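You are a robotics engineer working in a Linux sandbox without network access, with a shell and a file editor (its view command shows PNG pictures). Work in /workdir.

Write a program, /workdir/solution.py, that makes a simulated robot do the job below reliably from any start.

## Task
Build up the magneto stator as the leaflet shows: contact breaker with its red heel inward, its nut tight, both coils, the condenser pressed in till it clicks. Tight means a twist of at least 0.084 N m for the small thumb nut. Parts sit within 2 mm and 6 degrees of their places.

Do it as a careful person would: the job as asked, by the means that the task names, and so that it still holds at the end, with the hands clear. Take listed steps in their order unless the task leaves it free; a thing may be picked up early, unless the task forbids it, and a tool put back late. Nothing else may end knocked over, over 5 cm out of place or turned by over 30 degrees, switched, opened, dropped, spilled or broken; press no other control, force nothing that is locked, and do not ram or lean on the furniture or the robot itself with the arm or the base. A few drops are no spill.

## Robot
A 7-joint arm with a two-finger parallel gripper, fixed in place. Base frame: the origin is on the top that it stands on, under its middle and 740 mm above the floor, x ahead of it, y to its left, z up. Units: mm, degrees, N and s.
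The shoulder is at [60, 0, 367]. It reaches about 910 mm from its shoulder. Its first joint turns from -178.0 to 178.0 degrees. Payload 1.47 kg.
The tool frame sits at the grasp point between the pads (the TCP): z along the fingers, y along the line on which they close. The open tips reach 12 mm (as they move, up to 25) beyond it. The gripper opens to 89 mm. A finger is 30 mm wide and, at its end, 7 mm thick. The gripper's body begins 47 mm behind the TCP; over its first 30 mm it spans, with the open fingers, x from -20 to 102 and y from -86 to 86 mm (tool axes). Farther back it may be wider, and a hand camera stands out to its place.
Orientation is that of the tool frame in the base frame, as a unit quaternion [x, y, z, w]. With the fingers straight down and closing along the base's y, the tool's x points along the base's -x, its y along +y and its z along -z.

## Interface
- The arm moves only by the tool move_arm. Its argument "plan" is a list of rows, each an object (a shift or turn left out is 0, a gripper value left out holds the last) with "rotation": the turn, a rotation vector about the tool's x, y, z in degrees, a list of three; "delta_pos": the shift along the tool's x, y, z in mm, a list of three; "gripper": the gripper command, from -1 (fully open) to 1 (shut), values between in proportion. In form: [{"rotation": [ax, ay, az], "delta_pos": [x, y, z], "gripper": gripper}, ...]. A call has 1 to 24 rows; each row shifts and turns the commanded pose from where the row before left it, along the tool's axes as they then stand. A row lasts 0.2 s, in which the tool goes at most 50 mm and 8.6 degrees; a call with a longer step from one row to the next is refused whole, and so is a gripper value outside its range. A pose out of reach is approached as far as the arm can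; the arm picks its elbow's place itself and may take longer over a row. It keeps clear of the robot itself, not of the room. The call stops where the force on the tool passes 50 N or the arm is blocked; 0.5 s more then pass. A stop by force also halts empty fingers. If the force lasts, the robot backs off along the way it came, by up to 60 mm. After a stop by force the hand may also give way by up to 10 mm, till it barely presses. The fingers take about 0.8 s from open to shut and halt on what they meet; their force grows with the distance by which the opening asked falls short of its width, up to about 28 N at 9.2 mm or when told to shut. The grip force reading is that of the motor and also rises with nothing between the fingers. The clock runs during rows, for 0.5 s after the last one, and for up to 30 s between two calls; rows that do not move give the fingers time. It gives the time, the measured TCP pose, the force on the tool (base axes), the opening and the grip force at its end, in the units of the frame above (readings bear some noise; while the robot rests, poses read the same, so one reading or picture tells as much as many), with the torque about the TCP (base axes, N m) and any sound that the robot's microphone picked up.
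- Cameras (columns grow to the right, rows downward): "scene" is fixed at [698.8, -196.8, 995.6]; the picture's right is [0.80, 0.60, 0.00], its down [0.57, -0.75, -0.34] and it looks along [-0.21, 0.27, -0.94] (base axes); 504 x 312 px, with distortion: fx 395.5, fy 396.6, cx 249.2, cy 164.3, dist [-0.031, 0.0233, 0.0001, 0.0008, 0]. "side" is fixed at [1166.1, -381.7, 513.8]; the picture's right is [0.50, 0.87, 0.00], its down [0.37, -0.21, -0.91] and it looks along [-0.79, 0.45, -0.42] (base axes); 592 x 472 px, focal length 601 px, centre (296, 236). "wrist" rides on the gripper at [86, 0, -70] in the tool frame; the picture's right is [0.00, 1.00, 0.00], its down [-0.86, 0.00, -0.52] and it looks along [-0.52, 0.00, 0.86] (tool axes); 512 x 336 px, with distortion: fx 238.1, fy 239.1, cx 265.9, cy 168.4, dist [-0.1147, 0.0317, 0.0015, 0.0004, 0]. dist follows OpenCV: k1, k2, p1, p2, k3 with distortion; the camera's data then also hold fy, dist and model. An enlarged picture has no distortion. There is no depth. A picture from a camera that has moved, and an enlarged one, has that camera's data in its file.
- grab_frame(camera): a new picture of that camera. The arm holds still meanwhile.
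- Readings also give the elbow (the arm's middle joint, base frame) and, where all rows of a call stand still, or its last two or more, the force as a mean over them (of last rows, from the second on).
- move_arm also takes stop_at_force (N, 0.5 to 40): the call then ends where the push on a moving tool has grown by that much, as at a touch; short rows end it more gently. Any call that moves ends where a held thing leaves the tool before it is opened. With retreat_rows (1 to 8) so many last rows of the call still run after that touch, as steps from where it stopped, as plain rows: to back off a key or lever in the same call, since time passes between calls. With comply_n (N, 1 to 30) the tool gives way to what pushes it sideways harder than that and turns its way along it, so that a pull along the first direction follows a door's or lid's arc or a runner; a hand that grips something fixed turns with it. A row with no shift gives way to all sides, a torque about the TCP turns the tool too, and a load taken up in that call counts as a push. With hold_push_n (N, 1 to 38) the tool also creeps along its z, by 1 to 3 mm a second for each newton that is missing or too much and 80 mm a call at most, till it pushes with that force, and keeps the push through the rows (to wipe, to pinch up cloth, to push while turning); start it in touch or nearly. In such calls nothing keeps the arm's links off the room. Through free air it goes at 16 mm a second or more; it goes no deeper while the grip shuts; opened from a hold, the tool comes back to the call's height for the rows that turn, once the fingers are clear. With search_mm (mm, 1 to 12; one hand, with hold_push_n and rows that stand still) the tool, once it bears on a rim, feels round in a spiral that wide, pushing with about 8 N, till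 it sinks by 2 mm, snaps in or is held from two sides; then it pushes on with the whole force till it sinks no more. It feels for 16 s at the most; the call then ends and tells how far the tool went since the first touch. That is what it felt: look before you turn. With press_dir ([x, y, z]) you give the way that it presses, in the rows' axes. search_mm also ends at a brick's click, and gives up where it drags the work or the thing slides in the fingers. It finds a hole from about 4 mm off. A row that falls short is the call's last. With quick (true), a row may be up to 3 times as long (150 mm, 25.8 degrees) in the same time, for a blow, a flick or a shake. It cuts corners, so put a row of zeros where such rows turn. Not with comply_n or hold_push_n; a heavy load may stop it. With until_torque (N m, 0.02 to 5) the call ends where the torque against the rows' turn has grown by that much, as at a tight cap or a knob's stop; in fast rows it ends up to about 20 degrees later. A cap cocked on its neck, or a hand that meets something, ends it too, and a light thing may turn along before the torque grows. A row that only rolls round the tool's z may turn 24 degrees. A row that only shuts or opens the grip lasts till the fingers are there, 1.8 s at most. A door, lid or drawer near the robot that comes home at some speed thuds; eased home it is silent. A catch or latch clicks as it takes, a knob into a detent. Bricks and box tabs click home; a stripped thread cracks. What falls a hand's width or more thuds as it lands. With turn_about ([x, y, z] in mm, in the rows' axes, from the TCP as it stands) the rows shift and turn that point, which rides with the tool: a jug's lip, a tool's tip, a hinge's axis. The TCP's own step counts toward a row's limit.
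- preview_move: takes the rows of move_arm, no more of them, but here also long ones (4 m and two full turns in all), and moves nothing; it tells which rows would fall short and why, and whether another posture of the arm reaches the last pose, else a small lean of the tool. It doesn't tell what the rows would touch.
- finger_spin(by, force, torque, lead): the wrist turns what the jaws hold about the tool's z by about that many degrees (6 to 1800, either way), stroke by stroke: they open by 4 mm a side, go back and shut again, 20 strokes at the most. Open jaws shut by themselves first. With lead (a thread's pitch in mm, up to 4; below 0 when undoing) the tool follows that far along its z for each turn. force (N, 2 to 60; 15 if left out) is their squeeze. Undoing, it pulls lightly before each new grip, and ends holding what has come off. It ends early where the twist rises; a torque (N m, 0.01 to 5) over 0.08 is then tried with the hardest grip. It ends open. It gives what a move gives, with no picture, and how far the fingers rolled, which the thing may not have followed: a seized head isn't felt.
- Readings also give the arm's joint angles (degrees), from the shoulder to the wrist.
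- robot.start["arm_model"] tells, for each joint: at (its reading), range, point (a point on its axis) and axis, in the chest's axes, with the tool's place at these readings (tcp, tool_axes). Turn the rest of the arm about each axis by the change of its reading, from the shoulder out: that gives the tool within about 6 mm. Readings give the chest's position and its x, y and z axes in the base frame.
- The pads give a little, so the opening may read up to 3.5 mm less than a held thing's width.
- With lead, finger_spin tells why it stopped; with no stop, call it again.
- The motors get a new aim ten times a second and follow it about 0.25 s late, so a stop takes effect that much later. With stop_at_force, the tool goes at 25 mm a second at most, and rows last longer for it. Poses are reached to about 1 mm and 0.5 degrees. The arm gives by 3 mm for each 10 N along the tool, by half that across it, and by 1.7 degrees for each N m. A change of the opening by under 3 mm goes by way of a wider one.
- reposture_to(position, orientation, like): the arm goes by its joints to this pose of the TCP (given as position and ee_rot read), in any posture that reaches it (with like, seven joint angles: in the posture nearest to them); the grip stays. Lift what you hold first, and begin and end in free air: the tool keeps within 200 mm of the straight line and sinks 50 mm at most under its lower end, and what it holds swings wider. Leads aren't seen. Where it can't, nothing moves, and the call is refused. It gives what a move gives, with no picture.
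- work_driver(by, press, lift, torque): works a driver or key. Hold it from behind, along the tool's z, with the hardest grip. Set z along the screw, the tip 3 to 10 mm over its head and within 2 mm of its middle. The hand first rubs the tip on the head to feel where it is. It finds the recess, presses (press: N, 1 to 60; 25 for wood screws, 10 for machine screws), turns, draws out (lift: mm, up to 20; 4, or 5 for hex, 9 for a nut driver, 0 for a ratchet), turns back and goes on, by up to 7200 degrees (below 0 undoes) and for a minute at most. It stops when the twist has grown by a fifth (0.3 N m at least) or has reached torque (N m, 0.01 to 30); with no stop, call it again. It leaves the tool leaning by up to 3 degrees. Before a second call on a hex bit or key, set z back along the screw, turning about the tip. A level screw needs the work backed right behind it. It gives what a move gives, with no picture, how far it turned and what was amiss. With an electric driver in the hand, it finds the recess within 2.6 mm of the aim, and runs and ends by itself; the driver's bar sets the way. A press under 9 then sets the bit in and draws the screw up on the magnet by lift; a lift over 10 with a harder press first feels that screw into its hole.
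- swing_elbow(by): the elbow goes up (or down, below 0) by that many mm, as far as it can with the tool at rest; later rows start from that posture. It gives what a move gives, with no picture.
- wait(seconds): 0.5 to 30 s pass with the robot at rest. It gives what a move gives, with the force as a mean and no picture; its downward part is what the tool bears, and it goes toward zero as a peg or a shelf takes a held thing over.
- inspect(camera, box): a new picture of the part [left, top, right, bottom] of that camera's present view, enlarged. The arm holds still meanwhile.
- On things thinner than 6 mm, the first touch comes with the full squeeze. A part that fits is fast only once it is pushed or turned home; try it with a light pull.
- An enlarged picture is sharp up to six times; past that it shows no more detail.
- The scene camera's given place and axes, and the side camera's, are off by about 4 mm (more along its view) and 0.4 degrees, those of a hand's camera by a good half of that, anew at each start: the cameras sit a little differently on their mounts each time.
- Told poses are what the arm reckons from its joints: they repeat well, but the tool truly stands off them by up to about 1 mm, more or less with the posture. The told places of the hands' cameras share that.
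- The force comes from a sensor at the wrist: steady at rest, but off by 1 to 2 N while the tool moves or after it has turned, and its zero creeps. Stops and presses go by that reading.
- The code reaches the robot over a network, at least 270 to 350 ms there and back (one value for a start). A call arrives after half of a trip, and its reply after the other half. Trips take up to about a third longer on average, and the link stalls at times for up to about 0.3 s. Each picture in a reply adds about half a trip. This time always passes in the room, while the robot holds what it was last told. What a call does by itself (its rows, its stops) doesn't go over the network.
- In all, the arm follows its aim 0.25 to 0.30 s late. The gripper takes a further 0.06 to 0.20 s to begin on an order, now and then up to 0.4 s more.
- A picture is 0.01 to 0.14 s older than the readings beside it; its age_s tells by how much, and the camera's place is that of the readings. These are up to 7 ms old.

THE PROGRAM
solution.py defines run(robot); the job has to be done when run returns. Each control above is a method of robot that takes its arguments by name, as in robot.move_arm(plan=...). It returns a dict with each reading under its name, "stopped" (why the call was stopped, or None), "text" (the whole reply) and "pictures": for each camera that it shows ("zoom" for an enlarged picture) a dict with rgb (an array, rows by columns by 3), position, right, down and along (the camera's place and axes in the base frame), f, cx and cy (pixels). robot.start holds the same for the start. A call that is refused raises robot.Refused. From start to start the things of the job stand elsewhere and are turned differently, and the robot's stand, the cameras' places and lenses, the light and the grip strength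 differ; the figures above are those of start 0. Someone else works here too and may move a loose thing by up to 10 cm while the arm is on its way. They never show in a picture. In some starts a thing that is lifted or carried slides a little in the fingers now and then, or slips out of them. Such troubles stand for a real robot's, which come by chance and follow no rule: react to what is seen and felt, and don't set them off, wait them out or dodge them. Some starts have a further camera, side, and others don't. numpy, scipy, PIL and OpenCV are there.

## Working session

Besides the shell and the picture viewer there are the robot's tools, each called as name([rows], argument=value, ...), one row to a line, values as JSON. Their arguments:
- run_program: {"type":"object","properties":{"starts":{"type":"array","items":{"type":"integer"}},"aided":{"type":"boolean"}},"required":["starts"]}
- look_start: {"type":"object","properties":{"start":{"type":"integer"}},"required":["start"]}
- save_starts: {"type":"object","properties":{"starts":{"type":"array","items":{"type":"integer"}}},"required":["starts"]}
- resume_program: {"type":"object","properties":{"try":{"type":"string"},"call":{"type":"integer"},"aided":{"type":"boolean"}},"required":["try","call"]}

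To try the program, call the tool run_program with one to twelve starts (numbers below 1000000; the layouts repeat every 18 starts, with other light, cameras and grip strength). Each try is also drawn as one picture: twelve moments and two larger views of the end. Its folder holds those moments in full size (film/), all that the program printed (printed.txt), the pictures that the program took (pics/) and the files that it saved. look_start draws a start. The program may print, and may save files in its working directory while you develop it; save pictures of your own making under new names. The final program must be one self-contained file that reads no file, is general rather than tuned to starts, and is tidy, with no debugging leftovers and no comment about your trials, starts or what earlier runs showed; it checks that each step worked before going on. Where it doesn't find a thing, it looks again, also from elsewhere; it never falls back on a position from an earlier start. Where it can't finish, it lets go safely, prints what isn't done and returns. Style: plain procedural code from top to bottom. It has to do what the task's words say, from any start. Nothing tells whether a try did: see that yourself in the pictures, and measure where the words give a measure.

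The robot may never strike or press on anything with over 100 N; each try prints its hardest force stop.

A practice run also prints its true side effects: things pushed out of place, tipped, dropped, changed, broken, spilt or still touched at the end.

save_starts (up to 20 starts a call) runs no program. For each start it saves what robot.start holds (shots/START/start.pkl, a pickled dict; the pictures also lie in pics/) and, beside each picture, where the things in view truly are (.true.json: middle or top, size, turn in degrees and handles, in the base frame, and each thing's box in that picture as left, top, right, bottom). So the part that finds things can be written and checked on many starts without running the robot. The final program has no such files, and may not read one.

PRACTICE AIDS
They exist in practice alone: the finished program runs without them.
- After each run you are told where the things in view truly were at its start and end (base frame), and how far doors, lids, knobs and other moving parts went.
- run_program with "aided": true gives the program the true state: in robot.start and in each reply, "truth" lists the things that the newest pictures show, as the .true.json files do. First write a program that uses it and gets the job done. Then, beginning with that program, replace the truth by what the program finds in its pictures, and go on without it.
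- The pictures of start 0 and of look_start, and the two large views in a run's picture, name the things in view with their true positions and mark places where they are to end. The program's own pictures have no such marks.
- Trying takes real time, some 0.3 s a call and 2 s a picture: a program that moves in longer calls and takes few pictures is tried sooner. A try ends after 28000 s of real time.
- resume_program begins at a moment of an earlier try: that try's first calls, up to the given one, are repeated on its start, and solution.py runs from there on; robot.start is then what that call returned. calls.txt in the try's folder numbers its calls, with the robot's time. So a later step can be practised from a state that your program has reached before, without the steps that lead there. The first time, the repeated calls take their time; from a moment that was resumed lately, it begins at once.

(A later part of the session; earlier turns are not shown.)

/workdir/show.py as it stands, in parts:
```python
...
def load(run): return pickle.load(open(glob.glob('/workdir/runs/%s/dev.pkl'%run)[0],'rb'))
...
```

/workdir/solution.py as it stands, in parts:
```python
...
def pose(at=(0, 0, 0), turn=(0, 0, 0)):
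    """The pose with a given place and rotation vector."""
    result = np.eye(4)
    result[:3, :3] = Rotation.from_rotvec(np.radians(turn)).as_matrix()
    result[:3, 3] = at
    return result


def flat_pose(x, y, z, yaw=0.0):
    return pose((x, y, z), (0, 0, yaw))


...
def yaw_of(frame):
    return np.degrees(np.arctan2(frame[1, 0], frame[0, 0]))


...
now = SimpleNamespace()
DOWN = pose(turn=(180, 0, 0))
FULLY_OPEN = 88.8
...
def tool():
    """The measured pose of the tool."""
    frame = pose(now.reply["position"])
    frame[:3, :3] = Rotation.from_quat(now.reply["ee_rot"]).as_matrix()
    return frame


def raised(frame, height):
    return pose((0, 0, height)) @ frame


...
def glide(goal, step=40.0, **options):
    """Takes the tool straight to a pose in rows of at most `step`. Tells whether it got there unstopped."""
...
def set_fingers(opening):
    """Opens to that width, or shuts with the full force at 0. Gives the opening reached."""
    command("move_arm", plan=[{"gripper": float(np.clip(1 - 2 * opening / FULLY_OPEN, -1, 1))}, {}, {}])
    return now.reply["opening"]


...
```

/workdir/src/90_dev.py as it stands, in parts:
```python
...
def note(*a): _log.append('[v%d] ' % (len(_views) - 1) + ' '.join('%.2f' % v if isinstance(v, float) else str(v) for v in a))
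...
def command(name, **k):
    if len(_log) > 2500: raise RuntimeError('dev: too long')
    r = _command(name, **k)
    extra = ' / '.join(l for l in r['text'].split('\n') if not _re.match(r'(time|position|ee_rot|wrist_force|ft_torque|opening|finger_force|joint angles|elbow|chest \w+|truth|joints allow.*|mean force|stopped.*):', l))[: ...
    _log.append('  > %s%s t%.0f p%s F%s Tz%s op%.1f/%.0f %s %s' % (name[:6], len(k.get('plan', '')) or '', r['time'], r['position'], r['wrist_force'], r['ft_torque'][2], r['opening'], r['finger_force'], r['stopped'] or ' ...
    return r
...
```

```bash
cd /workdir; for r in 47 40 52 46 42 36; do echo "== $r"; grep -E "finger |height thumb|joints" runs/012_start$r/dev.txt | cut -c1-330; done
```

```text
== 47
[v32] height thumb nut 0.70 [-0.18 -0.    4.39  0.08 -0.23 -0.07] [0.18, 0.27, 0.69, 0.7]
  > finger t199 p[521.3, 121.0, 81.6] F[0.3, -0.1, -0.5] Tz-0.04 op20.1/0  fingers rolled: 1080.0 / strokes: 7
[v32] joints [51.9, 33.9, -35.3, 125.0, 38.5, 31.4, 173.5]
[v33] height thumb nut 0.84 [0.12 0.01 1.99 0.   0.21 0.04] [0.29, 0.84, 0.35, 0.14]
  > finger t264 p[522.1, 120.8, 80.9] F[-0.5, 0.1, 0.2] Tz-0.01 op19.6/0  fingers rolled: 900.0 / strokes: 6
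[v33] joints [52.0, 34.6, -35.8, 124.3, 39.4, 32.5, 173.4]
[v34] height thumb nut 0.82 [ 0.08 -0.17  0.07  0.    0.18  0.03] [0.82, 0.34, 0.2, 0.13]
  > finger t338 p[521.4, 121.7, 78.6] F[-0.3, 0.2, 0.2] Tz0.03 op20.7/0  fingers rolled: 450.0 / strokes: 4
[v34] joints [27.4, 28.7, -11.7, 126.3, 12.6, 26.1, 60.1]
[v35] height thumb nut 0.87 [-0.57 -0.13 -0.23 -0.14 -0.18 -0.02] [0.87, 0.22, 0.23, 0.12]
  > finger t403 p[521.7, 120.8, 79.2] F[0.0, 0.0, -0.5] Tz-0.03 op20.1/0  fingers rolled: 450.0 / strokes: 4
[v35] joints [52.2, 34.9, -36.0, 124.2, 39.3, 32.6, 171.2]
[v36] height thumb nut 0.85 [ 0.18 -0.06 -0.35  0.01  0.14  0.02] [0.85, 0.25, 0.22, 0.13]
  > finger t483 p[522.5, 121.1, 78.6] F[-0.1, 0.3, 0.3] Tz0.02 op20.1/0  fingers rolled: 450.0 / strokes: 5
[v36] joints [26.6, 28.8, -11.0, 125.9, 10.5, 26.5, 59.7]
[v37] height thumb nut 0.88 [-0.46 -0.11 -0.08 -0.16 -0.18 -0.  ] [0.88, 0.87, 0.22, 0.13]
  > finger t550 p[521.1, 120.8, 78.9] F[-0.1, 0.0, -0.5] Tz-0.03 op20.1/0  fingers rolled: 450.0 / strokes: 4
[v37] joints [51.5, 34.3, -35.0, 124.9, 38.8, 31.2, 169.8]
[v38] height thumb nut 0.80 [-0.03 -0.07 -0.23  0.    0.24  0.04] [0.8, 0.22, 0.19, 0.14]
[v42] height thumb nut 0.81 [ 0.22  0.21 -0.04 -0.02  0.35 -0.  ] [0.81, 0.8, 0.17, 0.2]
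  > finger t640 p[522.2, 120.4, 78.0] F[-0.3, 0.1, 0.5] Tz0.03 op20.1/0  fingers rolled: 450.0 / strokes: 5
[v42] joints [17.9, 28.3, -3.0, 125.9, 3.1, 26.3, -31.8]
[v43] height thumb nut 0.75 [ 0.28 -0.41  0.53  0.07 -0.18  0.03] [0.75, 0.75, 0.15, 0.09]
  > finger t716 p[521.2, 120.2, 78.8] F[0.1, -0.1, -0.2] Tz0.0 op20.7/0  fingers rolled: 572.0 / strokes: 5
[v43] joints [26.5, 28.5, -11.0, 126.4, 11.6, 26.1, 33.6]
[v44] height thumb nut 0.83 [-0.15 -0.17  0.51 -0.15 -0.26 -0.01] [0.83, 0.83, 0.2, 0.15]
== 40
[v38] height thumb nut 0.73 [-0.42  0.13  4.24  0.15 -0.25 -0.01] [0.22, 0.24, 0.73, 0.73]
  > finger t208 p[488.4, 86.8, 82.5] F[4.0, 3.9, -2.9] Tz-0.01 op19.9/0  fingers rolled: 1010.0 / strokes: 7
[v38] joints [48.1, 27.6, -33.2, 133.8, 35.3, 26.6, 171.5]
[v39] height thumb nut 0.81 [-0.36  0.38  1.88 -0.15  0.    0.01] [0.26, 0.81, 0.63, 0.17]
  > finger t271 p[489.0, 86.3, 80.6] F[0.0, 0.1, 0.0] Tz0.01 op19.9/0  fingers rolled: 900.0 / strokes: 6
[v39] joints [49.8, 28.7, -35.0, 133.4, 38.7, 27.2, 169.2]
[v40] height thumb nut 0.76 [-0.09  0.28  0.43 -0.16  0.06  0.02] [0.76, 0.75, 0.14, 0.11]
  > finger t346 p[488.8, 86.9, 78.2] F[-2.4, -2.5, 2.0] Tz-0.01 op20.7/0  fingers rolled: 519.0 / strokes: 4
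[v40] joints [39.5, 26.2, -25.2, 134.0, 28.1, 24.5, 117.5]
[v41] height thumb nut 0.77 [-0.65  0.08 -0.22 -0.03 -0.07  0.01] [0.77, 0.28, 0.22, 0.14]
  > finger t421 p[488.5, 86.5, 78.5] F[1.6, 1.5, -1.3] Tz0.0 op20.7/0  fingers rolled: 450.0 / strokes: 5
[v41] joints [48.5, 28.7, -33.5, 133.2, 35.5, 27.0, 154.4]
[v42] height thumb nut 0.74 [-0.25  0.12 -0.29 -0.16 -0.    0.02] [0.74, 0.2, 0.17, 0.16]
  > finger t496 p[488.3, 87.5, 79.0] F[-4.1, -4.1, 2.5] Tz0.01 op19.9/0  fingers rolled: 450.0 / strokes: 4
[v42] joints [24.5, 23.7, -11.5, 134.9, 12.1, 22.5, 56.0]
[v43] height thumb nut 0.82 [-0.33 -0.41 -0.23  0.08 -0.11 -0.01] [0.82, 0.82, 0.22, 0.16]
  > finger t572 p[488.5, 86.7, 78.7] F[2.4, 2.9, -1.8] Tz-0.01 op19.9/0  fingers rolled: 450.0 / strokes: 6
[v43] joints [41.8, 26.6, -27.3, 134.1, 30.1, 24.8, 127.9]
[v44] height thumb nut 0.77 [-0.39 -0.1  -0.34 -0.13 -0.08  0.02] [0.77, 0.27, 0.2, 0.19]
[v48] height thumb nut 0.68 [-0.33  0.03 -0.05  0.21 -0.29 -0.  ] [0.68, 0.67, 0.18, 0.25]
  > finger t661 p[488.0, 86.3, 77.8] F[-1.0, -1.0, 0.4] Tz0.01 op19.9/0  fingers rolled: 450.0 / strokes: 4
[v48] joints [10.7, 23.4, 0.7, 135.0, -1.7, 22.1, 38.1]
[v49] height thumb nut 0.76 [-0.28 -0.36 -0.13  0.03 -0.19  0.05] [0.76, 0.76, 0.18, 0.11]
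  > finger t728 p[487.8, 86.2, 79.0] F[3.8, 3.4, -2.1] Tz-0.01 op19.9/0  fingers rolled: 450.0 / strokes: 4
[v49] joints [41.5, 26.4, -27.0, 134.1, 29.1, 24.9, 145.2]
[v50] height thumb nut 0.71 [-0.55  0.01 -0.44 -0.07  0.09  0.05] [0.71, 0.21, 0.15, 0.17]
  > finger t802 p[487.7, 87.2, 78.4] F[-3.4, -3.6, 1.8] Tz0.0 op19.9/0  fingers rolled: 450.0 / strokes: 4
[v50] joints [22.2, 23.6, -9.5, 135.0, 9.0, 22.4, 54.7]
[v51] height thumb nut 0.82 [-0.13 -0.54 -0.1   0.06 -0.09 -0.  ] [0.82, 0.48, 0.19, 0.17]
== 52
[v30] height thumb nut 0.80 [-0.02 -0.13  3.99  0.1  -0.12  0.01] [0.21, 0.28, 0.8, 0.8]
  > finger t208 p[475.0, -224.4, 81.2] F[-0.4, -0.1, -0.1] Tz-0.06 op19.9/0  fingers rolled: 1210.0 / strokes: 7
[v30] joints [14.7, 36.2, -41.4, 125.3, 45.6, 34.0, 122.2]
[v31] height thumb nut 0.80 [ 0.36 -0.32  2.28  0.04 -0.01  0.03] [0.2, 0.8, 0.32, 0.2]
  > finger t274 p[474.9, -224.3, 79.4] F[0.0, 0.2, -0.1] Tz-0.04 op19.9/0  fingers rolled: 940.0 / strokes: 6
[v31] joints [19.3, 39.8, -46.4, 123.9, 49.6, 37.7, 160.6]
[v32] height thumb nut 0.84 [ 0.09 -0.07 -0.    0.09 -0.   -0.03] [0.84, 0.23, 0.21, 0.18]
  > finger t352 p[475.2, -224.3, 78.8] F[0.7, 0.2, 0.2] Tz0.12 op19.9/0  fingers rolled: 450.0 / strokes: 4
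[v32] joints [-1.6, 30.5, -24.9, 126.5, 26.4, 28.2, 55.1]
[v33] height thumb nut 0.85 [ 0.64  0.09  0.49 -0.02 -0.08  0.01] [0.46, 0.85, 0.2, 0.24]
  > finger t450 p[475.5, -223.4, 78.1] F[0.2, -0.2, -0.2] Tz0.0 op19.9/0  fingers rolled: 498.0 / strokes: 7
[v33] joints [0.5, 31.1, -26.8, 126.4, 28.6, 28.4, 65.8]
[v34] height thumb nut 0.81 [ 0.38  0.08  0.03  0.03  0.02 -0.  ] [0.81, 0.25, 0.22, 0.25]
  > finger t534 p[475.3, -224.4, 79.0] F[0.0, -0.1, 0.2] Tz0.04 op19.9/0  fingers rolled: 450.0 / strokes: 5
[v34] joints [-6.4, 29.5, -20.4, 126.6, 20.8, 27.5, 37.0]
[v35] height thumb nut 0.80 [ 0.56  0.26  0.34  0.03 -0.04 -0.01] [0.79, 0.8, 0.25, 0.26]
  > finger t612 p[475.0, -224.5, 79.6] F[-0.1, 0.0, 0.2] Tz0.02 op20.7/0  fingers rolled: 472.0 / strokes: 5
[v35] joints [-12.9, 28.1, -14.3, 127.5, 15.3, 25.7, 12.8]
[v36] height thumb nut 0.85 [ 0.5  -0.09  0.19  0.14  0.03  0.03] [0.85, 0.38, 0.3, 0.23]
[v40] height thumb nut 0.79 [ 0.42  0.29 -0.5   0.04  0.15  0.  ] [0.79, 0.79, 0.26, 0.3]
== 46
[v44] height thumb nut 0.77 [-0.19  0.12  4.14 -0.02 -0.14 -0.02] [0.27, 0.44, 0.76, 0.77]
  > finger t243 p[461.6, 75.1, 80.9] F[-0.3, -0.3, -1.5] Tz-0.02 op19.6/0  fingers rolled: 1070.0 / strokes: 7
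[v44] joints [49.5, 24.7, -34.5, 139.2, 36.8, 24.5, 169.4]
[v45] height thumb nut 0.84 [0.17 0.16 1.7  0.06 0.02 0.05] [0.24, 0.84, 0.26, 0.18]
  > finger t309 p[462.1, 74.9, 79.5] F[0.4, 0.4, 0.3] Tz0.0 op19.6/0  fingers rolled: 900.0 / strokes: 6
[v45] joints [51.1, 25.4, -35.7, 139.2, 38.4, 24.2, 168.6]
[v46] height thumb nut 0.81 [ 0.08 -0.02  0.2   0.1   0.1   0.04] [0.81, 0.34, 0.22, 0.23]
  > finger t370 p[462.0, 74.8, 78.4] F[-0.1, 0.0, 0.3] Tz0.01 op20.0/0 the twist at the wrist rose to the torque asked for fingers rolled: 154.0 / strokes: 3
[v46] joints [31.7, 21.4, -18.3, 140.5, 19.1, 20.3, 81.8]
[v47] height thumb nut 0.81 [-0.16  0.03 -0.27 -0.08  0.03  0.02] [0.81, 0.21, 0.18, 0.22]
  > finger t464 p[461.4, 76.0, 79.3] F[0.2, 0.3, 0.0] Tz0.01 op20.0/0 the twist at the wrist rose to the torque asked for fingers rolled: 304.0 / strokes: 7
[v47] joints [5.2, 19.7, 4.7, 141.8, -5.8, 18.0, -69.0]
[v48] height thumb nut 0.76 [-0.33 -0.36 -0.01  0.03  0.   -0.  ] [0.76, 0.76, 0.13, 0.09]
== 42
[v30] height thumb nut 0.79 [-0.01 -0.08  3.81  0.14  0.02 -0.08] [0.24, 0.3, 0.79, 0.79]
  > finger t212 p[501.4, 102.3, 79.9] F[-0.1, -0.3, -0.2] Tz-0.06 op19.7/0  fingers rolled: 1210.0 / strokes: 7
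[v30] joints [42.1, 28.2, -26.6, 130.8, 29.6, 26.3, 110.6]
[v31] height thumb nut 0.78 [ 0.56 -0.15  1.66  0.   -0.03  0.02] [0.31, 0.78, 0.18, 0.09]
  > finger t288 p[502.0, 102.9, 78.9] F[-0.1, 0.3, -0.5] Tz0.02 op19.7/0 the twist at the wrist rose to the torque asked for fingers rolled: 918.0 / strokes: 7
[v31] joints [43.7, 29.2, -28.2, 129.9, 29.8, 27.7, 129.0]
[v32] height thumb nut 0.84 [ 0.36 -0.28 -0.07 -0.04  0.14 -0.  ] [0.84, 0.21, 0.22, 0.17]
== 36
[v30] height thumb nut 0.84 [-0.15 -0.27  4.03  0.07 -0.24 -0.01] [0.23, 0.26, 0.84, 0.84]
  > finger t210 p[539.6, -24.6, 81.4] F[1.8, 0.0, 0.6] Tz-0.01 op20.0/0  fingers rolled: 1170.0 / strokes: 7
[v30] joints [38.8, 37.0, -40.7, 123.3, 44.8, 34.9, 161.8]
[v31] height thumb nut 0.77 [ 0.07 -0.2   2.1   0.11 -0.01  0.  ] [0.18, 0.76, 0.77, 0.14]
  > finger t275 p[539.8, -24.5, 79.1] F[0.3, 0.2, 0.2] Tz0.0 op20.0/0  fingers rolled: 900.0 / strokes: 6
[v31] joints [38.1, 37.3, -39.8, 122.8, 42.9, 35.1, 164.2]
[v32] height thumb nut 0.74 [ 0.12 -0.08  0.29  0.26 -0.08  0.01] [0.74, 0.74, 0.15, 0.1]
  > finger t361 p[539.7, -24.2, 77.8] F[-2.0, -0.4, -1.3] Tz0.0 op20.0/0 the twist at the wrist rose to the torque asked for fingers rolled: 283.0 / strokes: 6
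[v32] joints [-12.9, 28.8, 9.3, 126.0, -9.9, 25.6, -51.1]
[v33] height thumb nut 0.79 [-0.35 -0.22  0.49  0.01 -0.03 -0.05] [0.79, 0.79, 0.18, 0.15]
```

```bash
cd /workdir; python3 - <<'E'
import pickle
for r in (47,40,52,46,42,36,48,51):
    D=pickle.load(open(f'runs/012_start{r}/dev.pkl','rb'))
    out=[]
    for i,v in enumerate(D['views']):
        t={x['name']:x for x in v['truth'] or []}
        if 'small thumb nut' in t and 'stator plate' in t and t['small thumb nut']['centre'][2]<60 and t['small thumb nut']['centre'][2]>48:
            n=t['small thumb nut']; o=(n['centre'][2], round((n['yaw']-t['stator plate']['yaw']+180)%360-180,1))
            if not out or out[-1][1:]!=o: out.append((i,*o))
    print(r,out)
print(n)
E
grep -n "finger_spin" runs/012_start47/calls.txt | head -4;  grep -n "finger_spin" runs/012_start42/calls.txt | head; sed -n 128,140p runs/012_start47/calls.txt | cut -c1-200; cat src/95_exp.py | head -20
```

```text
47 [(30, 56.0, 157.0), (33, 54.0, 158.0), (34, 52.0, -21.0), (35, 51.0, 149.0), (36, 51.0, 144.0), (37, 51.0, 141.0), (38, 51.0, 137.0), (43, 51.0, 135.0), (44, 51.0, 133.0), (45, 51.0, 132.0)]
40 [(36, 56.0, -142.0), (39, 54.0, -74.0), (40, 52.0, 103.0), (41, 51.0, -155.0), (42, 51.0, -159.0), (43, 51.0, -162.0), (44, 51.0, -165.0), (49, 51.0, -166.0), (50, 51.0, -169.0), (51, 51.0, -170.0), (52, 51.0, -171.0)]
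52 [(28, 56.0, -175.0), (31, 53.0, 60.0), (32, 52.0, -156.0), (33, 51.0, 172.0), (34, 51.0, 166.0), (35, 51.0, 162.0), (36, 51.0, 159.0), (41, 51.0, 158.0)]
46 [(42, 56.0, 158.0), (45, 54.0, 168.0), (46, 52.0, -12.0), (47, 51.0, 146.0), (48, 51.0, 138.0), (49, 51.0, 136.0)]
42 [(28, 56.0, -27.0), (31, 53.0, -157.0), (32, 51.0, -34.0), (33, 51.0, -35.0)]
36 [(28, 56.0, -104.0), (31, 53.0, 165.0), (32, 52.0, -15.0), (33, 51.0, -116.0), (34, 51.0, -117.0)]
48 [(30, 56.0, -86.0), (33, 54.0, 15.0), (34, 52.0, -161.0), (35, 51.0, -91.0), (36, 51.0, -96.0)]
51 [(30, 56.0, -105.0), (33, 53.0, 156.0), (34, 52.0, -24.0), (35, 51.0, -110.0), (36, 51.0, -113.0)]
{'name': 'small thumb nut', 'centre': [495.0, 145.0, 51.0], 'size': [13.0, 13.0, 21.0], 'yaw': -13.0, 'tilt': 0, 'foot_top_z': [41.0, 62.0]}
105:105 198.9 s finger_spin
110:110 263.7 s finger_spin
139:139 337.6 s finger_spin
168:168 402.8 s finger_spin
99:99 212.4 s finger_spin
104:104 287.8 s finger_spin
128 286.5 s move_arm
129 287.5 s move_arm
130 288.5 s move_arm
131 289.6 s move_arm
132 290.6 s move_arm
133 291.6 s move_arm
134 292.6 s move_arm
135 293.7 s move_arm
136 294.7 s move_arm
137 295.7 s move_arm
138 297.5 s move_arm
139 337.6 s finger_spin
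140 338.9 s wait
def _run(robot):
    now.__dict__.clear()
    now.robot, now.reply, now.arm = robot, robot.start, robot.start["arm_model"]
    now.chest = pose(robot.start["chest position"])
    now.shoulder = carry(now.chest, now.arm["point"][0])
    now.aim, now.held, now.done, now.lies, now.mount = tool(), None, [], {}, np.eye(4)
    now.lens = make_view(robot.start["pictures"]["wrist"])
    now.camera = inv(tool()) @ now.lens.pose
    survey()
    glide(raised(now.aim, max(0, 340 - now.aim[2, 3])))
    travel(flat_pose(*lies(PLATE)[:2, 3], 340, 0) @ DOWN)
    survey()
    calibrate()
    coil=IGNITION
    pick_up(coil)
    goal = bring(coil, 19)
    def err():
        e=inv(lies(PLATE) @ SEATS[coil.name]) @ tool() @ now.held[1]; return vec(e)
    def F(): return (lies(PLATE) @ SEATS[coil.name])[:3,:3].T@np.array(now.reply['wrist_force'])
    def align(off):
```

```bash
cd /workdir; cat > src/96_exp.py <<'E'

def setup(robot):
    vars(now).clear()
    now.robot, now.reply, now.arm = robot, robot.start, robot.start.get("arm_model")
    now.aim, now.held, now.lies, now.placed, now.done, now.clicked = tool(), None, {}, set(), set(), False
def nut_yaw():
    t = {x['name']: x for x in now.reply.get('truth') or []}
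    return t.get('small thumb nut', {}).get('yaw')
def _run(robot):
    setup(robot)
    note(list(robot.start.keys()))
    note('j', now.reply['joint angles'], nut_yaw())
    note('noise wait', [command('wait', seconds=1)['ft_torque'][2] for _ in range(5)])
    note('noise still', [command('move_arm', plan=[{}] * 6)['ft_torque'][2] for _ in range(5)])
    note(now.reply['text'][:900])
    def back():
        set_fingers(21)
        glide(now.aim @ pose(turn=(0, 0, max(-150, -20 - now.reply["joint angles"][6]))))
        rest = np.mean([command('wait', seconds=1)['ft_torque'][2] for _ in range(3)])
        set_fingers(0)
        return rest
    rest = back()
    turned_by, tight = 0, 0
    for k in range(70):
        step = 10 if not tight else 3
        glide(now.aim @ pose(turn=(0, 0, step)))
        turned_by += step
        a = now.reply['ft_torque'][2] - rest
        b = command('wait', seconds=1)['ft_torque'][2] - rest
        note('T', round(yaw_of(tool()), 1), nut_yaw(), a, b, now.reply['finger_force'], now.reply['opening'])
        tight += tight > 0 or b > 0.025
        if tight > 25: break
        if turned_by > 120 and not tight:
            rest = back(); turned_by = 0
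    for level in (0.06, 0.08, 0.1, 0.12):
        for rate in (1, 8):
            rest = back()
            y0 = yaw_of(tool())
            r = command('move_arm', plan=[{'rotation': [0, 0, rate]}] * (24 if rate == 1 else 10), until_torque=level)
            now.aim = flat_pose(*now.aim[:3, 3], yaw_of(tool())) @ DOWN
            note('U', level, rate, round(yaw_of(tool()) - y0, 1), nut_yaw(), r['stopped'], r['ft_torque'][2] - rest)
    set_fingers(21)
E
cat src/[1-8]*.py src/90_dev.py src/96_exp.py > solution.py; grep -n "finger_spin" runs/012_start51/calls.txt
```

```text
105:105 212.2 s finger_spin
110:110 277.3 s finger_spin
139:139 337.9 s finger_spin
```

resume_program(try="012_start47", call=138, aided=true)

```text
start 47: the program ran to its end; ended at 657 s after 207 calls; force stops 0; side effects: none; picture: runs/013_start47/film.png
truly, at the start (base frame, mm): stator plate middle [517.0, 153.0, 26.0], turned -6.0 degrees; ignition coil middle [217.0, 240.0, 30.0], turned -177.0 degrees; lighting coil middle [724.0, 247.0, 30.0], turned 97.0 degrees; contact breaker middle [289.0, 147.0, 32.0], turned -1.0 degrees; small thumb nut middle [301.0, 218.0, 31.0], turned -9.0 degrees; condenser middle [683.0, 156.0, 34.0], turned -116.0 degrees; stator parts board middle [260.0, 184.0, 14.0], turned -9.0 degrees
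truly, at the end (base frame, mm): stator plate middle [517.0, 153.0, 26.0], turned -6.0 degrees; ignition coil middle [217.0, 240.0, 30.0], turned -177.0 degrees; lighting coil middle [724.0, 247.0, 30.0], turned 97.0 degrees; contact breaker middle [514.0, 126.0, 36.0], turned -8.0 degrees; small thumb nut middle [522.0, 121.0, 51.0], turned 138.0 degrees; condenser middle [683.0, 156.0, 34.0], turned -116.0 degrees; stator fittings board middle [745.0, 198.0, 10.0], turned 6.0 degrees; stator parts board middle [260.0, 184.0, 14.0], turned -9.0 degrees; stator leaflet middle [452.0, 427.0, 133.0], turned -6.0 degrees
```

```bash
cd /workdir; grep -v "^  >" runs/013_start47/dev.txt | cut -c1-260
```

```text
[v-1] ['stopped', 'text', 'time', 'position', 'ee_rot', 'wrist_force', 'mean force', 'ft_torque', 'opening', 'finger_force', 'joint angles', 'elbow', "joints allow a turn about the tool's z of", 'chest position', 'chest axes', 'truth', 'pictures', 'arm_model']
[v-1] j [46.0, 32.7, -29.6, 124.7, 32.0, 30.2, 136.0] -67.00
[v-1] noise wait [0.01, 0.01, 0.01, 0.01, 0.01]
[v-1] noise still [0.01, 0.01, 0.01, 0.01, 0.01]
[v-1] time: 316.7
position: [521.8, 121.2, 78.7]
ee_rot: [-0.309, 0.951, 0.0, -0.001]
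wrist_force: [-0.1, 0.2, -0.1]
mean force: [-0.13, 0.1, -0.17]
ft_torque: [-0.05, 0.02, 0.01]
opening: 21.2
finger_force: 0.1
joint angles: [46.0, 32.7, -29.6, 124.7, 32.0, 30.2, 136.0]
elbow: [215.0, 122.9, 588.9]
joints allow a turn about the tool's z of: [60.0, -360.0]
chest position: [-0.0, 0.0, 366.9]
chest axes: [[1.0, 0.0, 0.0], [0.0, 1.0, 0.0], [0.0, 0.0, 1.0]]
[v-1] T -4.00 -77.00 0.01 -0.02 20.90 12.80
[v-1] T -13.90 -87.00 -0.02 -0.01 21.40 12.80
[v-1] T -23.90 -97.00 -0.02 -0.02 20.80 12.80
[v-1] T -33.90 -107.00 -0.01 -0.01 20.90 12.80
[v-1] T -43.80 -117.00 0.00 -0.02 21.10 12.80
[v-1] T -53.90 -127.00 -0.01 -0.02 20.50 12.80
[v-1] T -64.00 -137.00 -0.01 -0.02 21.00 12.80
[v-1] T -73.90 -147.00 -0.02 -0.02 20.70 12.80
[v-1] T -84.10 -157.00 -0.01 -0.02 21.00 12.80
[v-1] T -93.90 -167.00 0.00 -0.01 20.50 12.80
[v-1] T -104.20 -177.00 0.00 -0.01 21.10 12.80
[v-1] T -114.20 173.00 -0.01 -0.02 20.80 12.80
[v-1] T -124.20 163.00 0.02 -0.01 20.80 12.80
[v-1] T 5.00 156.00 0.02 0.01 21.30 12.80
[v-1] T -4.90 153.00 0.03 0.02 21.40 12.80
[v-1] T -14.80 152.00 0.04 0.00 20.90 12.80
[v-1] T -25.00 148.00 0.06 0.00 20.70 12.80
[v-1] T -34.90 147.00 0.03 -0.01 20.70 12.80
[v-1] T -45.20 147.00 0.02 -0.01 20.60 12.80
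[v-1] T -55.20 147.00 0.06 -0.03 20.70 12.80
[v-1] T -65.10 147.00 0.02 -0.02 20.60 12.80
[v-1] T -75.00 147.00 0.06 -0.01 20.60 12.80
[v-1] T -84.70 147.00 0.01 -0.03 20.70 12.80
[v-1] T -95.10 146.00 0.02 -0.02 20.90 12.80
[v-1] T -105.10 146.00 0.02 -0.02 21.40 12.80
[v-1] T -115.00 146.00 0.03 0.00 20.50 12.80
[v-1] T 6.40 146.00 0.05 0.02 20.40 12.80
[v-1] T -3.70 146.00 0.04 0.01 20.30 12.80
[v-1] T -13.40 146.00 0.03 0.01 20.50 12.80
[v-1] T -23.50 145.00 0.05 0.01 21.10 12.80
[v-1] T -33.50 145.00 0.05 0.01 20.70 12.80
[v-1] T -43.80 145.00 0.03 -0.01 20.70 12.80
[v-1] T -53.70 145.00 0.06 0.02 21.00 12.80
[v-1] T -63.60 145.00 0.04 0.01 20.90 12.80
[v-1] T -73.70 145.00 0.01 0.03 21.10 12.80
[v-1] T -76.70 144.00 0.08 0.02 20.60 12.80
[v-1] T -79.60 144.00 0.03 0.02 21.40 12.80
[v-1] T -82.60 144.00 0.02 0.00 21.20 12.80
[v-1] T -85.90 144.00 0.03 -0.01 20.80 12.80
[v-1] T -88.50 144.00 0.02 0.01 20.90 12.80
[v-1] T -91.50 144.00 0.04 -0.03 21.50 12.80
[v-1] T -94.80 144.00 0.05 -0.01 21.20 12.80
[v-1] T -97.90 144.00 0.03 0.01 21.10 12.80
[v-1] T -100.60 144.00 0.04 -0.04 21.00 12.80
[v-1] T -103.80 144.00 0.01 -0.03 20.90 12.80
[v-1] T -106.70 143.00 0.05 -0.01 21.10 12.80
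[v-1] T -109.70 143.00 0.03 -0.01 20.60 12.80
[v-1] T -112.70 143.00 0.04 0.01 21.00 12.80
[v-1] T -115.60 143.00 0.07 0.01 21.50 12.80
[v-1] T -118.70 143.00 0.07 0.00 21.10 12.80
[v-1] T -121.80 143.00 0.04 0.01 20.80 12.80
[v-1] T -124.50 143.00 0.02 0.01 20.90 12.80
[v-1] T -127.50 142.00 0.02 -0.01 21.00 12.80
[v-1] T -130.70 142.00 0.04 0.00 20.90 12.80
[v-1] T -133.70 142.00 0.00 -0.02 21.20 12.80
[v-1] T -136.80 142.00 0.00 -0.03 21.10 12.80
[v-1] T -139.40 142.00 0.03 0.00 21.10 12.80
[v-1] T -142.80 142.00 0.03 -0.02 21.40 12.80
[v-1] T -145.40 142.00 0.04 -0.01 20.80 12.80
[v-1] T -148.70 142.00 0.04 -0.02 20.50 12.80
[v-1] U 0.06 1 -6.80 142.00 stopped in row 8: the torque grew by the amount asked; the commanded pose is now the measured one -0.10
[v-1] U 0.06 8 -3.20 142.00 stopped in row 2: the torque grew by the amount asked; the commanded pose is now the measured one 0.05
[v-1] U 0.08 1 -4.60 142.00 stopped in row 7: the torque grew by the amount asked; the commanded pose is now the measured one -0.04
[v-1] U 0.08 8 -4.20 142.00 stopped in row 2: the torque grew by the amount asked; the commanded pose is now the measured one -0.05
[v-1] U 0.10 1 -23.70 141.00 None 0.05
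[v-1] U 0.10 8 -19.60 140.00 stopped in row 3: the torque grew by the amount asked; the commanded pose is now the measured one -0.05
[v-1] U 0.12 1 -23.60 139.00 None 0.07
[v-1] U 0.12 8 -79.80 138.00 None 0.08
cpu 0.6 wall 480
```

```bash
cd /workdir; python3 - <<'E'
s=open('src/96_exp.py').read()
i=s.index("    note(list(robot.start.keys()))")
s=s[:i]+'''    def back(to=-40):
        set_fingers(21)
        glide(now.aim @ pose(turn=(0, 0, max(-170, to - now.reply["joint angles"][6]))))
        rest = command('wait', seconds=1)['ft_torque'][2]
        set_fingers(0)
        return rest
    def turn(rate, rows, level=None):
        y0 = yaw_of(tool())
        r = command('move_arm', plan=[{'rotation': [0, 0, rate]}] * rows, **({'until_torque': level} if level else {}))
        now.aim = flat_pose(*now.aim[:3, 3], yaw_of(tool())) @ DOWN
        note('U', level, rate, round((yaw_of(tool()) - y0 + 180) % 360 - 180, 1), nut_yaw(), bool(r['stopped']), r['ft_torque'][2] - rest, r['finger_force'])
        return r['stopped']
    rest = back()
    for k in range(60):
        if now.reply["joint angles"][6] > 120: rest = back()
        y = nut_yaw()
        turn(2, 3)
        if abs((nut_yaw() - y + 180) % 360 - 180) < 4.5 and k > 0: break
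    for level in (0.04, 0.06, 0.08, 0.08, 0.1, 0.1, 0.12, 0.12, 0.14):
        rest = back()
        turn(2, 24, level)
    for rate, rows in ((8, 15), (8, 15), (24, 6), (24, 6), (24, 6), (24, 6)):
        rest = back()
        turn(rate, rows)
    set_fingers(21)
'''
open('src/96_exp.py','w').write(s)
E
cat src/[1-8]*.py src/90_dev.py src/96_exp.py > solution.py
```

```text
(no output)
```

resume_program(try="012_start51", call=138, aided=true)

```text
start 51: the program ran to its end; ended at 508 s after 89 calls; force stops 0; side effects: none; picture: runs/014_start51/film.png
truly, at the start (base frame, mm): stator plate middle [466.0, 131.0, 26.0], turned 101.0 degrees; ignition coil middle [211.0, 10.0, 30.0], turned 119.0 degrees; lighting coil middle [701.0, 90.0, 30.0], turned 150.0 degrees; contact breaker middle [299.0, 64.0, 32.0], turned 24.0 degrees; small thumb nut middle [279.0, 134.0, 31.0], turned 16.0 degrees; condenser middle [614.0, 40.0, 34.0], turned -166.0 degrees; stator parts board middle [257.0, 86.0, 14.0], turned 16.0 degrees; stator leaflet middle [449.0, 331.0, 133.0], turned -3.0 degrees; stator fittings board middle [678.0, 99.0, 10.0], turned -8.0 degrees
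truly, at the end (base frame, mm): stator plate middle [466.0, 131.0, 26.0], turned 100.0 degrees; ignition coil middle [211.0, 10.0, 30.0], turned 119.0 degrees; lighting coil middle [701.0, 90.0, 30.0], turned 150.0 degrees; contact breaker middle [492.0, 136.0, 36.0], turned 99.0 degrees; small thumb nut middle [495.0, 145.0, 51.0], turned -24.0 degrees; condenser middle [614.0, 40.0, 34.0], turned -166.0 degrees; stator leaflet middle [449.0, 331.0, 133.0], turned -3.0 degrees; stator fittings board middle [678.0, 99.0, 10.0], turned -8.0 degrees; stator parts board middle [257.0, 86.0, 14.0], turned 16.0 degrees
```

resume_program(try="012_start47", call=138, aided=true)

```text
start 47: the program ran to its end; ended at 548 s after 106 calls; force stops 0; side effects: none; picture: runs/015_start47/film.png
truly, at the start (base frame, mm): stator plate middle [517.0, 153.0, 26.0], turned -6.0 degrees; ignition coil middle [217.0, 240.0, 30.0], turned -177.0 degrees; lighting coil middle [724.0, 247.0, 30.0], turned 97.0 degrees; contact breaker middle [289.0, 147.0, 32.0], turned -1.0 degrees; small thumb nut middle [301.0, 218.0, 31.0], turned -9.0 degrees; condenser middle [683.0, 156.0, 34.0], turned -116.0 degrees; stator parts board middle [260.0, 184.0, 14.0], turned -9.0 degrees
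truly, at the end (base frame, mm): stator plate middle [517.0, 153.0, 26.0], turned -6.0 degrees; ignition coil middle [217.0, 240.0, 30.0], turned -177.0 degrees; lighting coil middle [724.0, 247.0, 30.0], turned 97.0 degrees; contact breaker middle [514.0, 126.0, 36.0], turned -8.0 degrees; small thumb nut middle [522.0, 121.0, 51.0], turned 138.0 degrees; condenser middle [683.0, 156.0, 34.0], turned -116.0 degrees; stator fittings board middle [745.0, 198.0, 10.0], turned 6.0 degrees; stator parts board middle [260.0, 184.0, 14.0], turned -9.0 degrees; stator leaflet middle [452.0, 427.0, 133.0], turned -6.0 degrees
```

```bash
cd /workdir; for r in 014_start51 015_start47; do grep -v "^  >" runs/$r/dev.txt | cut -c7-80 | tail -22; done
```

```text
U None 2 -6.00 22.00 False 0.00 27.60
U None 2 -6.40 16.00 False 0.02 27.30
U None 2 -5.60 10.00 False 0.02 28.70
U None 2 -6.10 4.00 False 0.04 27.90
U None 2 -5.80 -2.00 False 0.06 28.20
U None 2 -6.30 -2.00 False -0.05 28.20
U 0.04 2 -1.10 -3.00 True 0.00 27.70
U 0.06 2 -1.10 -4.00 True -0.06 27.50
U 0.08 2 -1.10 -4.00 True -0.05 28.20
U 0.08 2 -1.50 -5.00 True -0.01 27.70
U 0.10 2 -4.50 -6.00 True -0.10 27.50
U 0.10 2 -8.30 -7.00 True 0.02 28.20
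U 0.12 2 -21.40 -12.00 True -0.02 27.70
U 0.12 2 -21.40 -13.00 True -0.02 27.80
U 0.14 2 -25.60 -14.00 True -0.01 27.70
U None 8 -120.00 -16.00 False 0.08 28.50
U None 8 -119.80 -17.00 False 0.04 27.80
U None 24 -144.30 -20.00 False 0.08 27.60
U None 24 -144.10 -23.00 False 0.04 27.50
U None 24 -143.90 -24.00 False 0.07 27.30
U None 24 -143.80 -24.00 False 0.10 27.40
2 wall 214
U None 2 -6.20 179.00 False -0.02 20.80
U None 2 -5.60 173.00 False 0.01 21.50
U None 2 -5.80 167.00 False 0.00 20.50
U None 2 -6.20 161.00 False 0.03 20.50
U None 2 -5.90 155.00 False 0.03 21.00
U None 2 -5.90 153.00 False 0.00 20.40
U 0.04 2 -0.60 155.00 True -0.09 20.70
U 0.06 2 -4.20 155.00 True -0.03 20.60
U 0.08 2 -17.90 156.00 True -0.04 20.80
U 0.08 2 -30.40 152.00 True -0.03 21.10
U 0.10 2 -33.00 150.00 True -0.01 20.60
U 0.10 2 -47.70 147.00 False 0.04 21.00
U 0.12 2 -47.80 146.00 False 0.04 20.90
U 0.12 2 -47.60 143.00 False 0.06 20.70
U 0.14 2 -48.20 140.00 False 0.05 21.10
U None 8 -119.80 140.00 False 0.06 20.60
U None 8 -120.10 139.00 False 0.06 21.00
U None 24 -144.40 139.00 False -0.01 21.20
U None 24 -143.90 138.00 False 0.00 20.40
U None 24 -143.80 138.00 False 0.02 20.90
U None 24 -144.10 138.00 False -0.04 20.60
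3 wall 269
```

```bash
cd /workdir; python3 - <<'E'
s=open('src/96_exp.py').read()
i=s.index("    rest = back()\n    for k in range(60)")
s=s[:i]+'''    G = lambda o: 1 - 2 * o / FULLY_OPEN
    def rows(plan, tag, **k):
        r = command('move_arm', plan=plan, **k)
        now.aim = flat_pose(*now.aim[:3, 3], yaw_of(tool())) @ DOWN
        note(tag, nut_yaw(), bool(r['stopped']), r['ft_torque'][2], r['opening'], r['wrist_force'])
    R = lambda a, **k: dict(rotation=[0, 0, a], **k)
    rest = back()
    rows([R(8)] * 16 + [R(2, gripper=G(21))] + [R(2)] * 2, 'run down')
    for k in range(4):
        back(); rows([R(2)] * 20 + [R(2, gripper=G(21))] + [R(2)] * 3, 'A 2deg')
    for k in range(4):
        back(); rows([R(0.5)] * 20 + [R(1, gripper=G(21))] + [R(1)] * 3, 'A .5deg')
    for k in range(4):
        set_fingers(21); glide(now.aim @ pose(turn=(0, 0, -40 - now.reply["joint angles"][6])))
        rows(([R(4, gripper=1)] + [R(4)] * 3 + [R(4, gripper=G(18))] + [R(4)]) * 4, 'H hammer')
    for k in range(3):
        r = command('finger_spin', by=450, force=60, torque=0.3); now.aim = flat_pose(*now.aim[:3, 3], yaw_of(tool())) @ DOWN
        note('C spin', nut_yaw(), r['text'][-120:].replace('\\n', ' / ')[:0], r['stopped'])
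    set_fingers(21)
    glide(raised(now.aim, 14)); glide(now.aim @ pose(turn=(0, 0, -40 - now.reply["joint angles"][6])))
    set_fingers(4)
    for push in (20, 30, 30):
        glide(raised(now.aim, -12), 1, stop_at_force=4)
        rows([{}] * 3 + [R(2)] * 21, 'D top %d' % push, hold_push_n=push)
        now.aim = tool(); glide(raised(now.aim, 14))
'''
open('src/96_exp.py','w').write(s)
E
cat src/[1-8]*.py src/90_dev.py src/96_exp.py > solution.py
```

```text
(no output)
```

resume_program(try="012_start47", call=138, aided=true)

```text
start 47: the program ran to its end; ended at 603 s after 76 calls; force stops 0; side effects: st nut is still touched; picture: runs/016_start47/film.png
truly, at the start (base frame, mm): stator plate middle [517.0, 153.0, 26.0], turned -6.0 degrees; ignition coil middle [217.0, 240.0, 30.0], turned -177.0 degrees; lighting coil middle [724.0, 247.0, 30.0], turned 97.0 degrees; contact breaker middle [289.0, 147.0, 32.0], turned -1.0 degrees; small thumb nut middle [301.0, 218.0, 31.0], turned -9.0 degrees; condenser middle [683.0, 156.0, 34.0], turned -116.0 degrees; stator parts board middle [260.0, 184.0, 14.0], turned -9.0 degrees
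truly, at the end (base frame, mm): stator plate middle [517.0, 152.0, 26.0], turned -6.0 degrees; ignition coil middle [217.0, 240.0, 30.0], turned -177.0 degrees; lighting coil middle [724.0, 247.0, 30.0], turned 97.0 degrees; contact breaker middle [514.0, 126.0, 36.0], turned -8.0 degrees; small thumb nut middle [522.0, 121.0, 51.0], turned 134.0 degrees; condenser middle [683.0, 156.0, 34.0], turned -116.0 degrees; stator fittings board middle [745.0, 198.0, 10.0], turned 6.0 degrees; stator parts board middle [260.0, 184.0, 14.0], turned -9.0 degrees; stator leaflet middle [452.0, 427.0, 133.0], turned -6.0 degrees
```

```bash
cd /workdir; grep -v "^  >" runs/016_start47/dev.txt | cut -c7-120 | tail -32
```

```text
run down 165.00 False 0.02 21.20 [0.2, -0.1, 0.1]
A 2deg 148.00 False 0.03 21.20 [0.0, 0.0, 0.3]
A 2deg 147.00 False 0.03 21.20 [0.4, 0.2, 0.1]
A 2deg 146.00 False 0.04 21.20 [0.0, 0.2, 0.6]
A 2deg 145.00 False 0.04 21.20 [-0.2, 0.2, 0.1]
A .5deg 145.00 False 0.03 21.20 [0.0, 0.2, 0.3]
A .5deg 144.00 False 0.03 21.20 [-0.1, 0.0, 0.5]
A .5deg 143.00 False 0.03 21.20 [-0.1, 0.3, 0.2]
A .5deg 142.00 False 0.03 21.20 [0.0, 0.4, 0.1]
H hammer 141.00 False 0.03 18.00 [-0.2, 0.2, 0.3]
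H hammer 141.00 False 0.03 18.40 [-0.3, 0.2, 0.5]
H hammer 140.00 False 0.03 18.40 [0.0, 0.0, 0.3]
H hammer 139.00 False 0.03 18.40 [0.1, 0.3, -0.1]
C spin 138.00  None
C spin 137.00  None
C spin 136.00  None
D top 20 135.00 False 0.01 4.10 [-0.5, -2.5, 18.7]
D top 30 135.00 False 0.18 4.10 [-4.1, -4.5, 29.3]
D top 30 134.00 False 0.15 2.70 [-4.4, -6.0, 30.4]
3 wall 369
```

```bash
cd /workdir; python3 - <<'E'
s=open('src/96_exp.py').read()
i=s.index("    for k in range(4):\n        back(); rows([R(2)] * 20")
s=s[:i]+'''    set_fingers(21)
    glide(raised(now.aim, 14)); glide(now.aim @ pose(turn=(0, 0, -100 - now.reply["joint angles"][6])))
    set_fingers(3)
    for push in (6, 10, 14, 18, 22, 26, 30, 36):
        z = command('wait', seconds=1)
        note('zero', z['ft_torque'], z['wrist_force'], z['joint angles'][6])
        if z['joint angles'][6] > 100: glide(now.aim @ pose(turn=(0, 0, -180)))
        glide(raised(now.aim, -16), 1, stop_at_force=4)
        rows([{}] * 6, 'hold %d' % push, hold_push_n=push)
        for k in range(3):
            rows([R(1)] * 8, 'D top %d' % push, hold_push_n=push)
            note(now.reply['ft_torque'])
        glide(raised(now.aim, 14))
'''
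s=s.replace("now.aim = flat_pose(*now.aim[:3, 3], yaw_of(tool())) @ DOWN\n        note(tag","now.aim = flat_pose(*now.aim[:2, 3], tool()[2, 3], yaw_of(tool())) @ DOWN\n        note(tag")
open('src/96_exp.py','w').write(s)
E
cat src/[1-8]*.py src/90_dev.py src/96_exp.py > solution.py
```

```text
(no output)
```

resume_program(try="012_start47", call=138, aided=true)

```text
start 47: the program ran to its end; ended at 446 s after 65 calls; force stops 0; side effects: st nut is still touched; picture: runs/017_start47/film.png
truly, at the start (base frame, mm): stator plate middle [517.0, 153.0, 26.0], turned -6.0 degrees; ignition coil middle [217.0, 240.0, 30.0], turned -177.0 degrees; lighting coil middle [724.0, 247.0, 30.0], turned 97.0 degrees; contact breaker middle [289.0, 147.0, 32.0], turned -1.0 degrees; small thumb nut middle [301.0, 218.0, 31.0], turned -9.0 degrees; condenser middle [683.0, 156.0, 34.0], turned -116.0 degrees; stator parts board middle [260.0, 184.0, 14.0], turned -9.0 degrees
truly, at the end (base frame, mm): stator plate middle [517.0, 153.0, 26.0], turned -6.0 degrees; ignition coil middle [217.0, 240.0, 30.0], turned -177.0 degrees; lighting coil middle [724.0, 247.0, 30.0], turned 97.0 degrees; contact breaker middle [515.0, 126.0, 36.0], turned -7.0 degrees; small thumb nut middle [522.0, 121.0, 51.0], turned 139.0 degrees; condenser middle [683.0, 156.0, 34.0], turned -116.0 degrees; stator fittings board middle [745.0, 198.0, 10.0], turned 6.0 degrees; stator parts board middle [260.0, 184.0, 14.0], turned -9.0 degrees; stator leaflet middle [452.0, 427.0, 133.0], turned -6.0 degrees
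Traceback (most recent call last):
  File "solution.py", line 1156, in run
    try: _run(robot)
         ~~~~^^^^^^^
  File "solution.py", line 1208, in _run
    glide(raised(now.aim, 14))
    ~~~~~^^^^^^^^^^^^^^^^^^^^^
  File "solution.py", line 454, in glide
    raise Trouble("the part has slipped out of the fingers")
<run_path>.Trouble: the part has slipped out of the fingers
```

```bash
cd /workdir; grep -v "^  >" runs/017_start47/dev.txt | cut -c7-120 | grep -v '^\['
```

```text
run down 165.00 False 0.02 21.20 [0.2, -0.1, 0.1]
zero [0.01, 0.0, 0.0] [0.0, -0.1, 0.0] 175.50
hold 6 165.00 False 0.01 2.40 [-2.7, 0.2, 6.3]
D top 6 164.00 False 0.01 2.00 [-0.2, -0.6, 7.0]
D top 6 161.00 False 0.03 2.00 [-0.1, -0.6, 7.3]
D top 6 158.00 False 0.00 2.40 [-1.2, -2.3, 7.5]
zero [0.04, -0.02, 0.0] [0.0, -0.2, -0.3] 19.10
hold 10 158.00 False 0.00 2.40 [-2.6, 1.0, 9.9]
D top 10 156.00 False 0.01 2.70 [-2.6, -0.9, 10.1]
D top 10 154.00 False 0.06 2.40 [-1.4, -2.7, 9.6]
D top 10 152.00 False 0.06 2.70 [-2.6, -2.6, 11.4]
zero [0.02, -0.03, -0.01] [-0.2, -0.1, 0.1] 43.30
hold 14 152.00 False -0.01 2.70 [-4.2, 1.1, 13.8]
D top 14 151.00 False 0.01 2.70 [-3.6, -0.2, 15.3]
D top 14 150.00 False 0.06 2.70 [-3.7, -2.0, 15.0]
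D top 14 149.00 False 0.07 2.40 [-3.0, -2.1, 13.3]
zero [-0.02, -0.01, 0.0] [0.0, 0.2, -0.2] 67.70
hold 18 149.00 False 0.02 3.60 [-8.0, 0.6, 18.7]
D top 18 148.00 False 0.07 3.20 [-7.2, -0.3, 18.1]
D top 18 147.00 False 0.09 2.70 [-6.4, -2.1, 17.7]
D top 18 145.00 False 0.10 2.70 [-7.2, -2.3, 19.6]
zero [-0.01, 0.01, -0.01] [0.1, 0.0, 0.2] 91.60
hold 22 145.00 False -0.05 0.00 [-9.5, 1.6, 22.4]
D top 22 145.00 True 0.02 4.10 [-1.1, -0.1, 1.6]
D top 22 143.00 False 0.13 4.80 [-9.8, -1.1, 22.8]
D top 22 142.00 False 0.10 4.40 [-10.0, -1.1, 22.8]
zero [0.01, -0.04, 0.0] [-0.2, 0.0, -0.1] 109.00
hold 26 143.00 False 0.02 4.80 [-10.7, -0.2, 25.5]
D top 26 141.00 False 0.09 0.00 [-8.6, -0.5, 26.2]
D top 26 141.00 False 0.03 0.00 [-10.6, -1.3, 27.4]
D top 26 141.00 True 0.00 4.10 [-1.2, 1.1, 2.0]
zero [-0.05, -0.03, 0.0] [-0.2, 0.3, 0.2] -52.00
hold 30 141.00 False 0.04 4.40 [-13.5, 1.5, 30.4]
D top 30 140.00 False 0.16 4.10 [-11.6, 0.6, 26.4]
D top 30 140.00 False 0.10 0.00 [-10.9, 0.8, 28.9]
D top 30 139.00 False 0.07 0.00 [-9.8, -0.6, 28.7]
ack (most recent call last):
 "solution.py", line 1156, in run
y: _run(robot)
   ~~~~^^^^^^^
 "solution.py", line 1208, in _run
ide(raised(now.aim, 14))
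~~~^^^^^^^^^^^^^^^^^^^^^
 "solution.py", line 454, in glide
ise Trouble("the part has slipped out of the fingers")
ath>.Trouble: the part has slipped out of the fingers

2 wall 252
```

```bash
cd /workdir; python3 - <<'E'
s=open('src/96_exp.py').read()
i=s.index("    rest = back()\n    rows([R(8)] * 16")
s=s[:i]+'''    level = 0.09
    for k in range(26):
        set_fingers(21)
        command('move_arm', plan=[R(min(0, 20 - now.reply['joint angles'][6]) / 8)] * 8)
        set_fingers(0)
        f0 = now.reply['wrist_force']
        command('move_arm', plan=[{}] * 4, comply_n=1)
        f1 = now.reply['wrist_force']
        r = command('move_arm', plan=[R(2)] * 24, until_torque=level)
        note(k, round(level, 2), bool(r['stopped']), nut_yaw(), f0, f1, r['position'], r['ft_torque'][2], 'heard' in r['text'])
        if r['stopped']: level += 0.01
    set_fingers(21)
'''
open('src/96_exp.py','w').write(s)
E
cat src/[1-8]*.py src/90_dev.py src/96_exp.py > solution.py
```

```text
(no output)
```

resume_program(try="012_start47", call=138, aided=true)

```text
start 47: the program ran to its end; ended at 691 s after 131 calls; force stops 0; side effects: none; picture: runs/018_start47/film.png
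truly, at the start (base frame, mm): stator plate middle [517.0, 153.0, 26.0], turned -6.0 degrees; ignition coil middle [217.0, 240.0, 30.0], turned -177.0 degrees; lighting coil middle [724.0, 247.0, 30.0], turned 97.0 degrees; contact breaker middle [289.0, 147.0, 32.0], turned -1.0 degrees; small thumb nut middle [301.0, 218.0, 31.0], turned -9.0 degrees; condenser middle [683.0, 156.0, 34.0], turned -116.0 degrees; stator parts board middle [260.0, 184.0, 14.0], turned -9.0 degrees
truly, at the end (base frame, mm): stator plate middle [517.0, 152.0, 26.0], turned -6.0 degrees; ignition coil middle [217.0, 240.0, 30.0], turned -177.0 degrees; lighting coil middle [724.0, 247.0, 30.0], turned 97.0 degrees; contact breaker middle [514.0, 126.0, 36.0], turned -9.0 degrees; small thumb nut middle [522.0, 121.0, 51.0], turned 125.0 degrees; condenser middle [683.0, 156.0, 34.0], turned -116.0 degrees; stator fittings board middle [745.0, 198.0, 10.0], turned 6.0 degrees; stator parts board middle [260.0, 184.0, 14.0], turned -9.0 degrees; stator leaflet middle [452.0, 427.0, 133.0], turned -6.0 degrees
```

resume_program(try="012_start51", call=138, aided=true)

```text
start 51: the program ran to its end; ended at 722 s after 131 calls; force stops 0; side effects: none; picture: runs/019_start51/film.png
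truly, at the start (base frame, mm): stator plate middle [466.0, 131.0, 26.0], turned 101.0 degrees; ignition coil middle [211.0, 10.0, 30.0], turned 119.0 degrees; lighting coil middle [701.0, 90.0, 30.0], turned 150.0 degrees; contact breaker middle [299.0, 64.0, 32.0], turned 24.0 degrees; small thumb nut middle [279.0, 134.0, 31.0], turned 16.0 degrees; condenser middle [614.0, 40.0, 34.0], turned -166.0 degrees; stator parts board middle [257.0, 86.0, 14.0], turned 16.0 degrees; stator leaflet middle [449.0, 331.0, 133.0], turned -3.0 degrees; stator fittings board middle [678.0, 99.0, 10.0], turned -8.0 degrees
truly, at the end (base frame, mm): stator plate middle [466.0, 131.0, 26.0], turned 100.0 degrees; ignition coil middle [211.0, 10.0, 30.0], turned 119.0 degrees; lighting coil middle [701.0, 90.0, 30.0], turned 150.0 degrees; contact breaker middle [492.0, 136.0, 36.0], turned 98.0 degrees; small thumb nut middle [495.0, 145.0, 51.0], turned -39.0 degrees; condenser middle [614.0, 40.0, 34.0], turned -166.0 degrees; stator leaflet middle [449.0, 331.0, 133.0], turned -3.0 degrees; stator fittings board middle [678.0, 99.0, 10.0], turned -8.0 degrees; stator parts board middle [257.0, 86.0, 14.0], turned 16.0 degrees
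```

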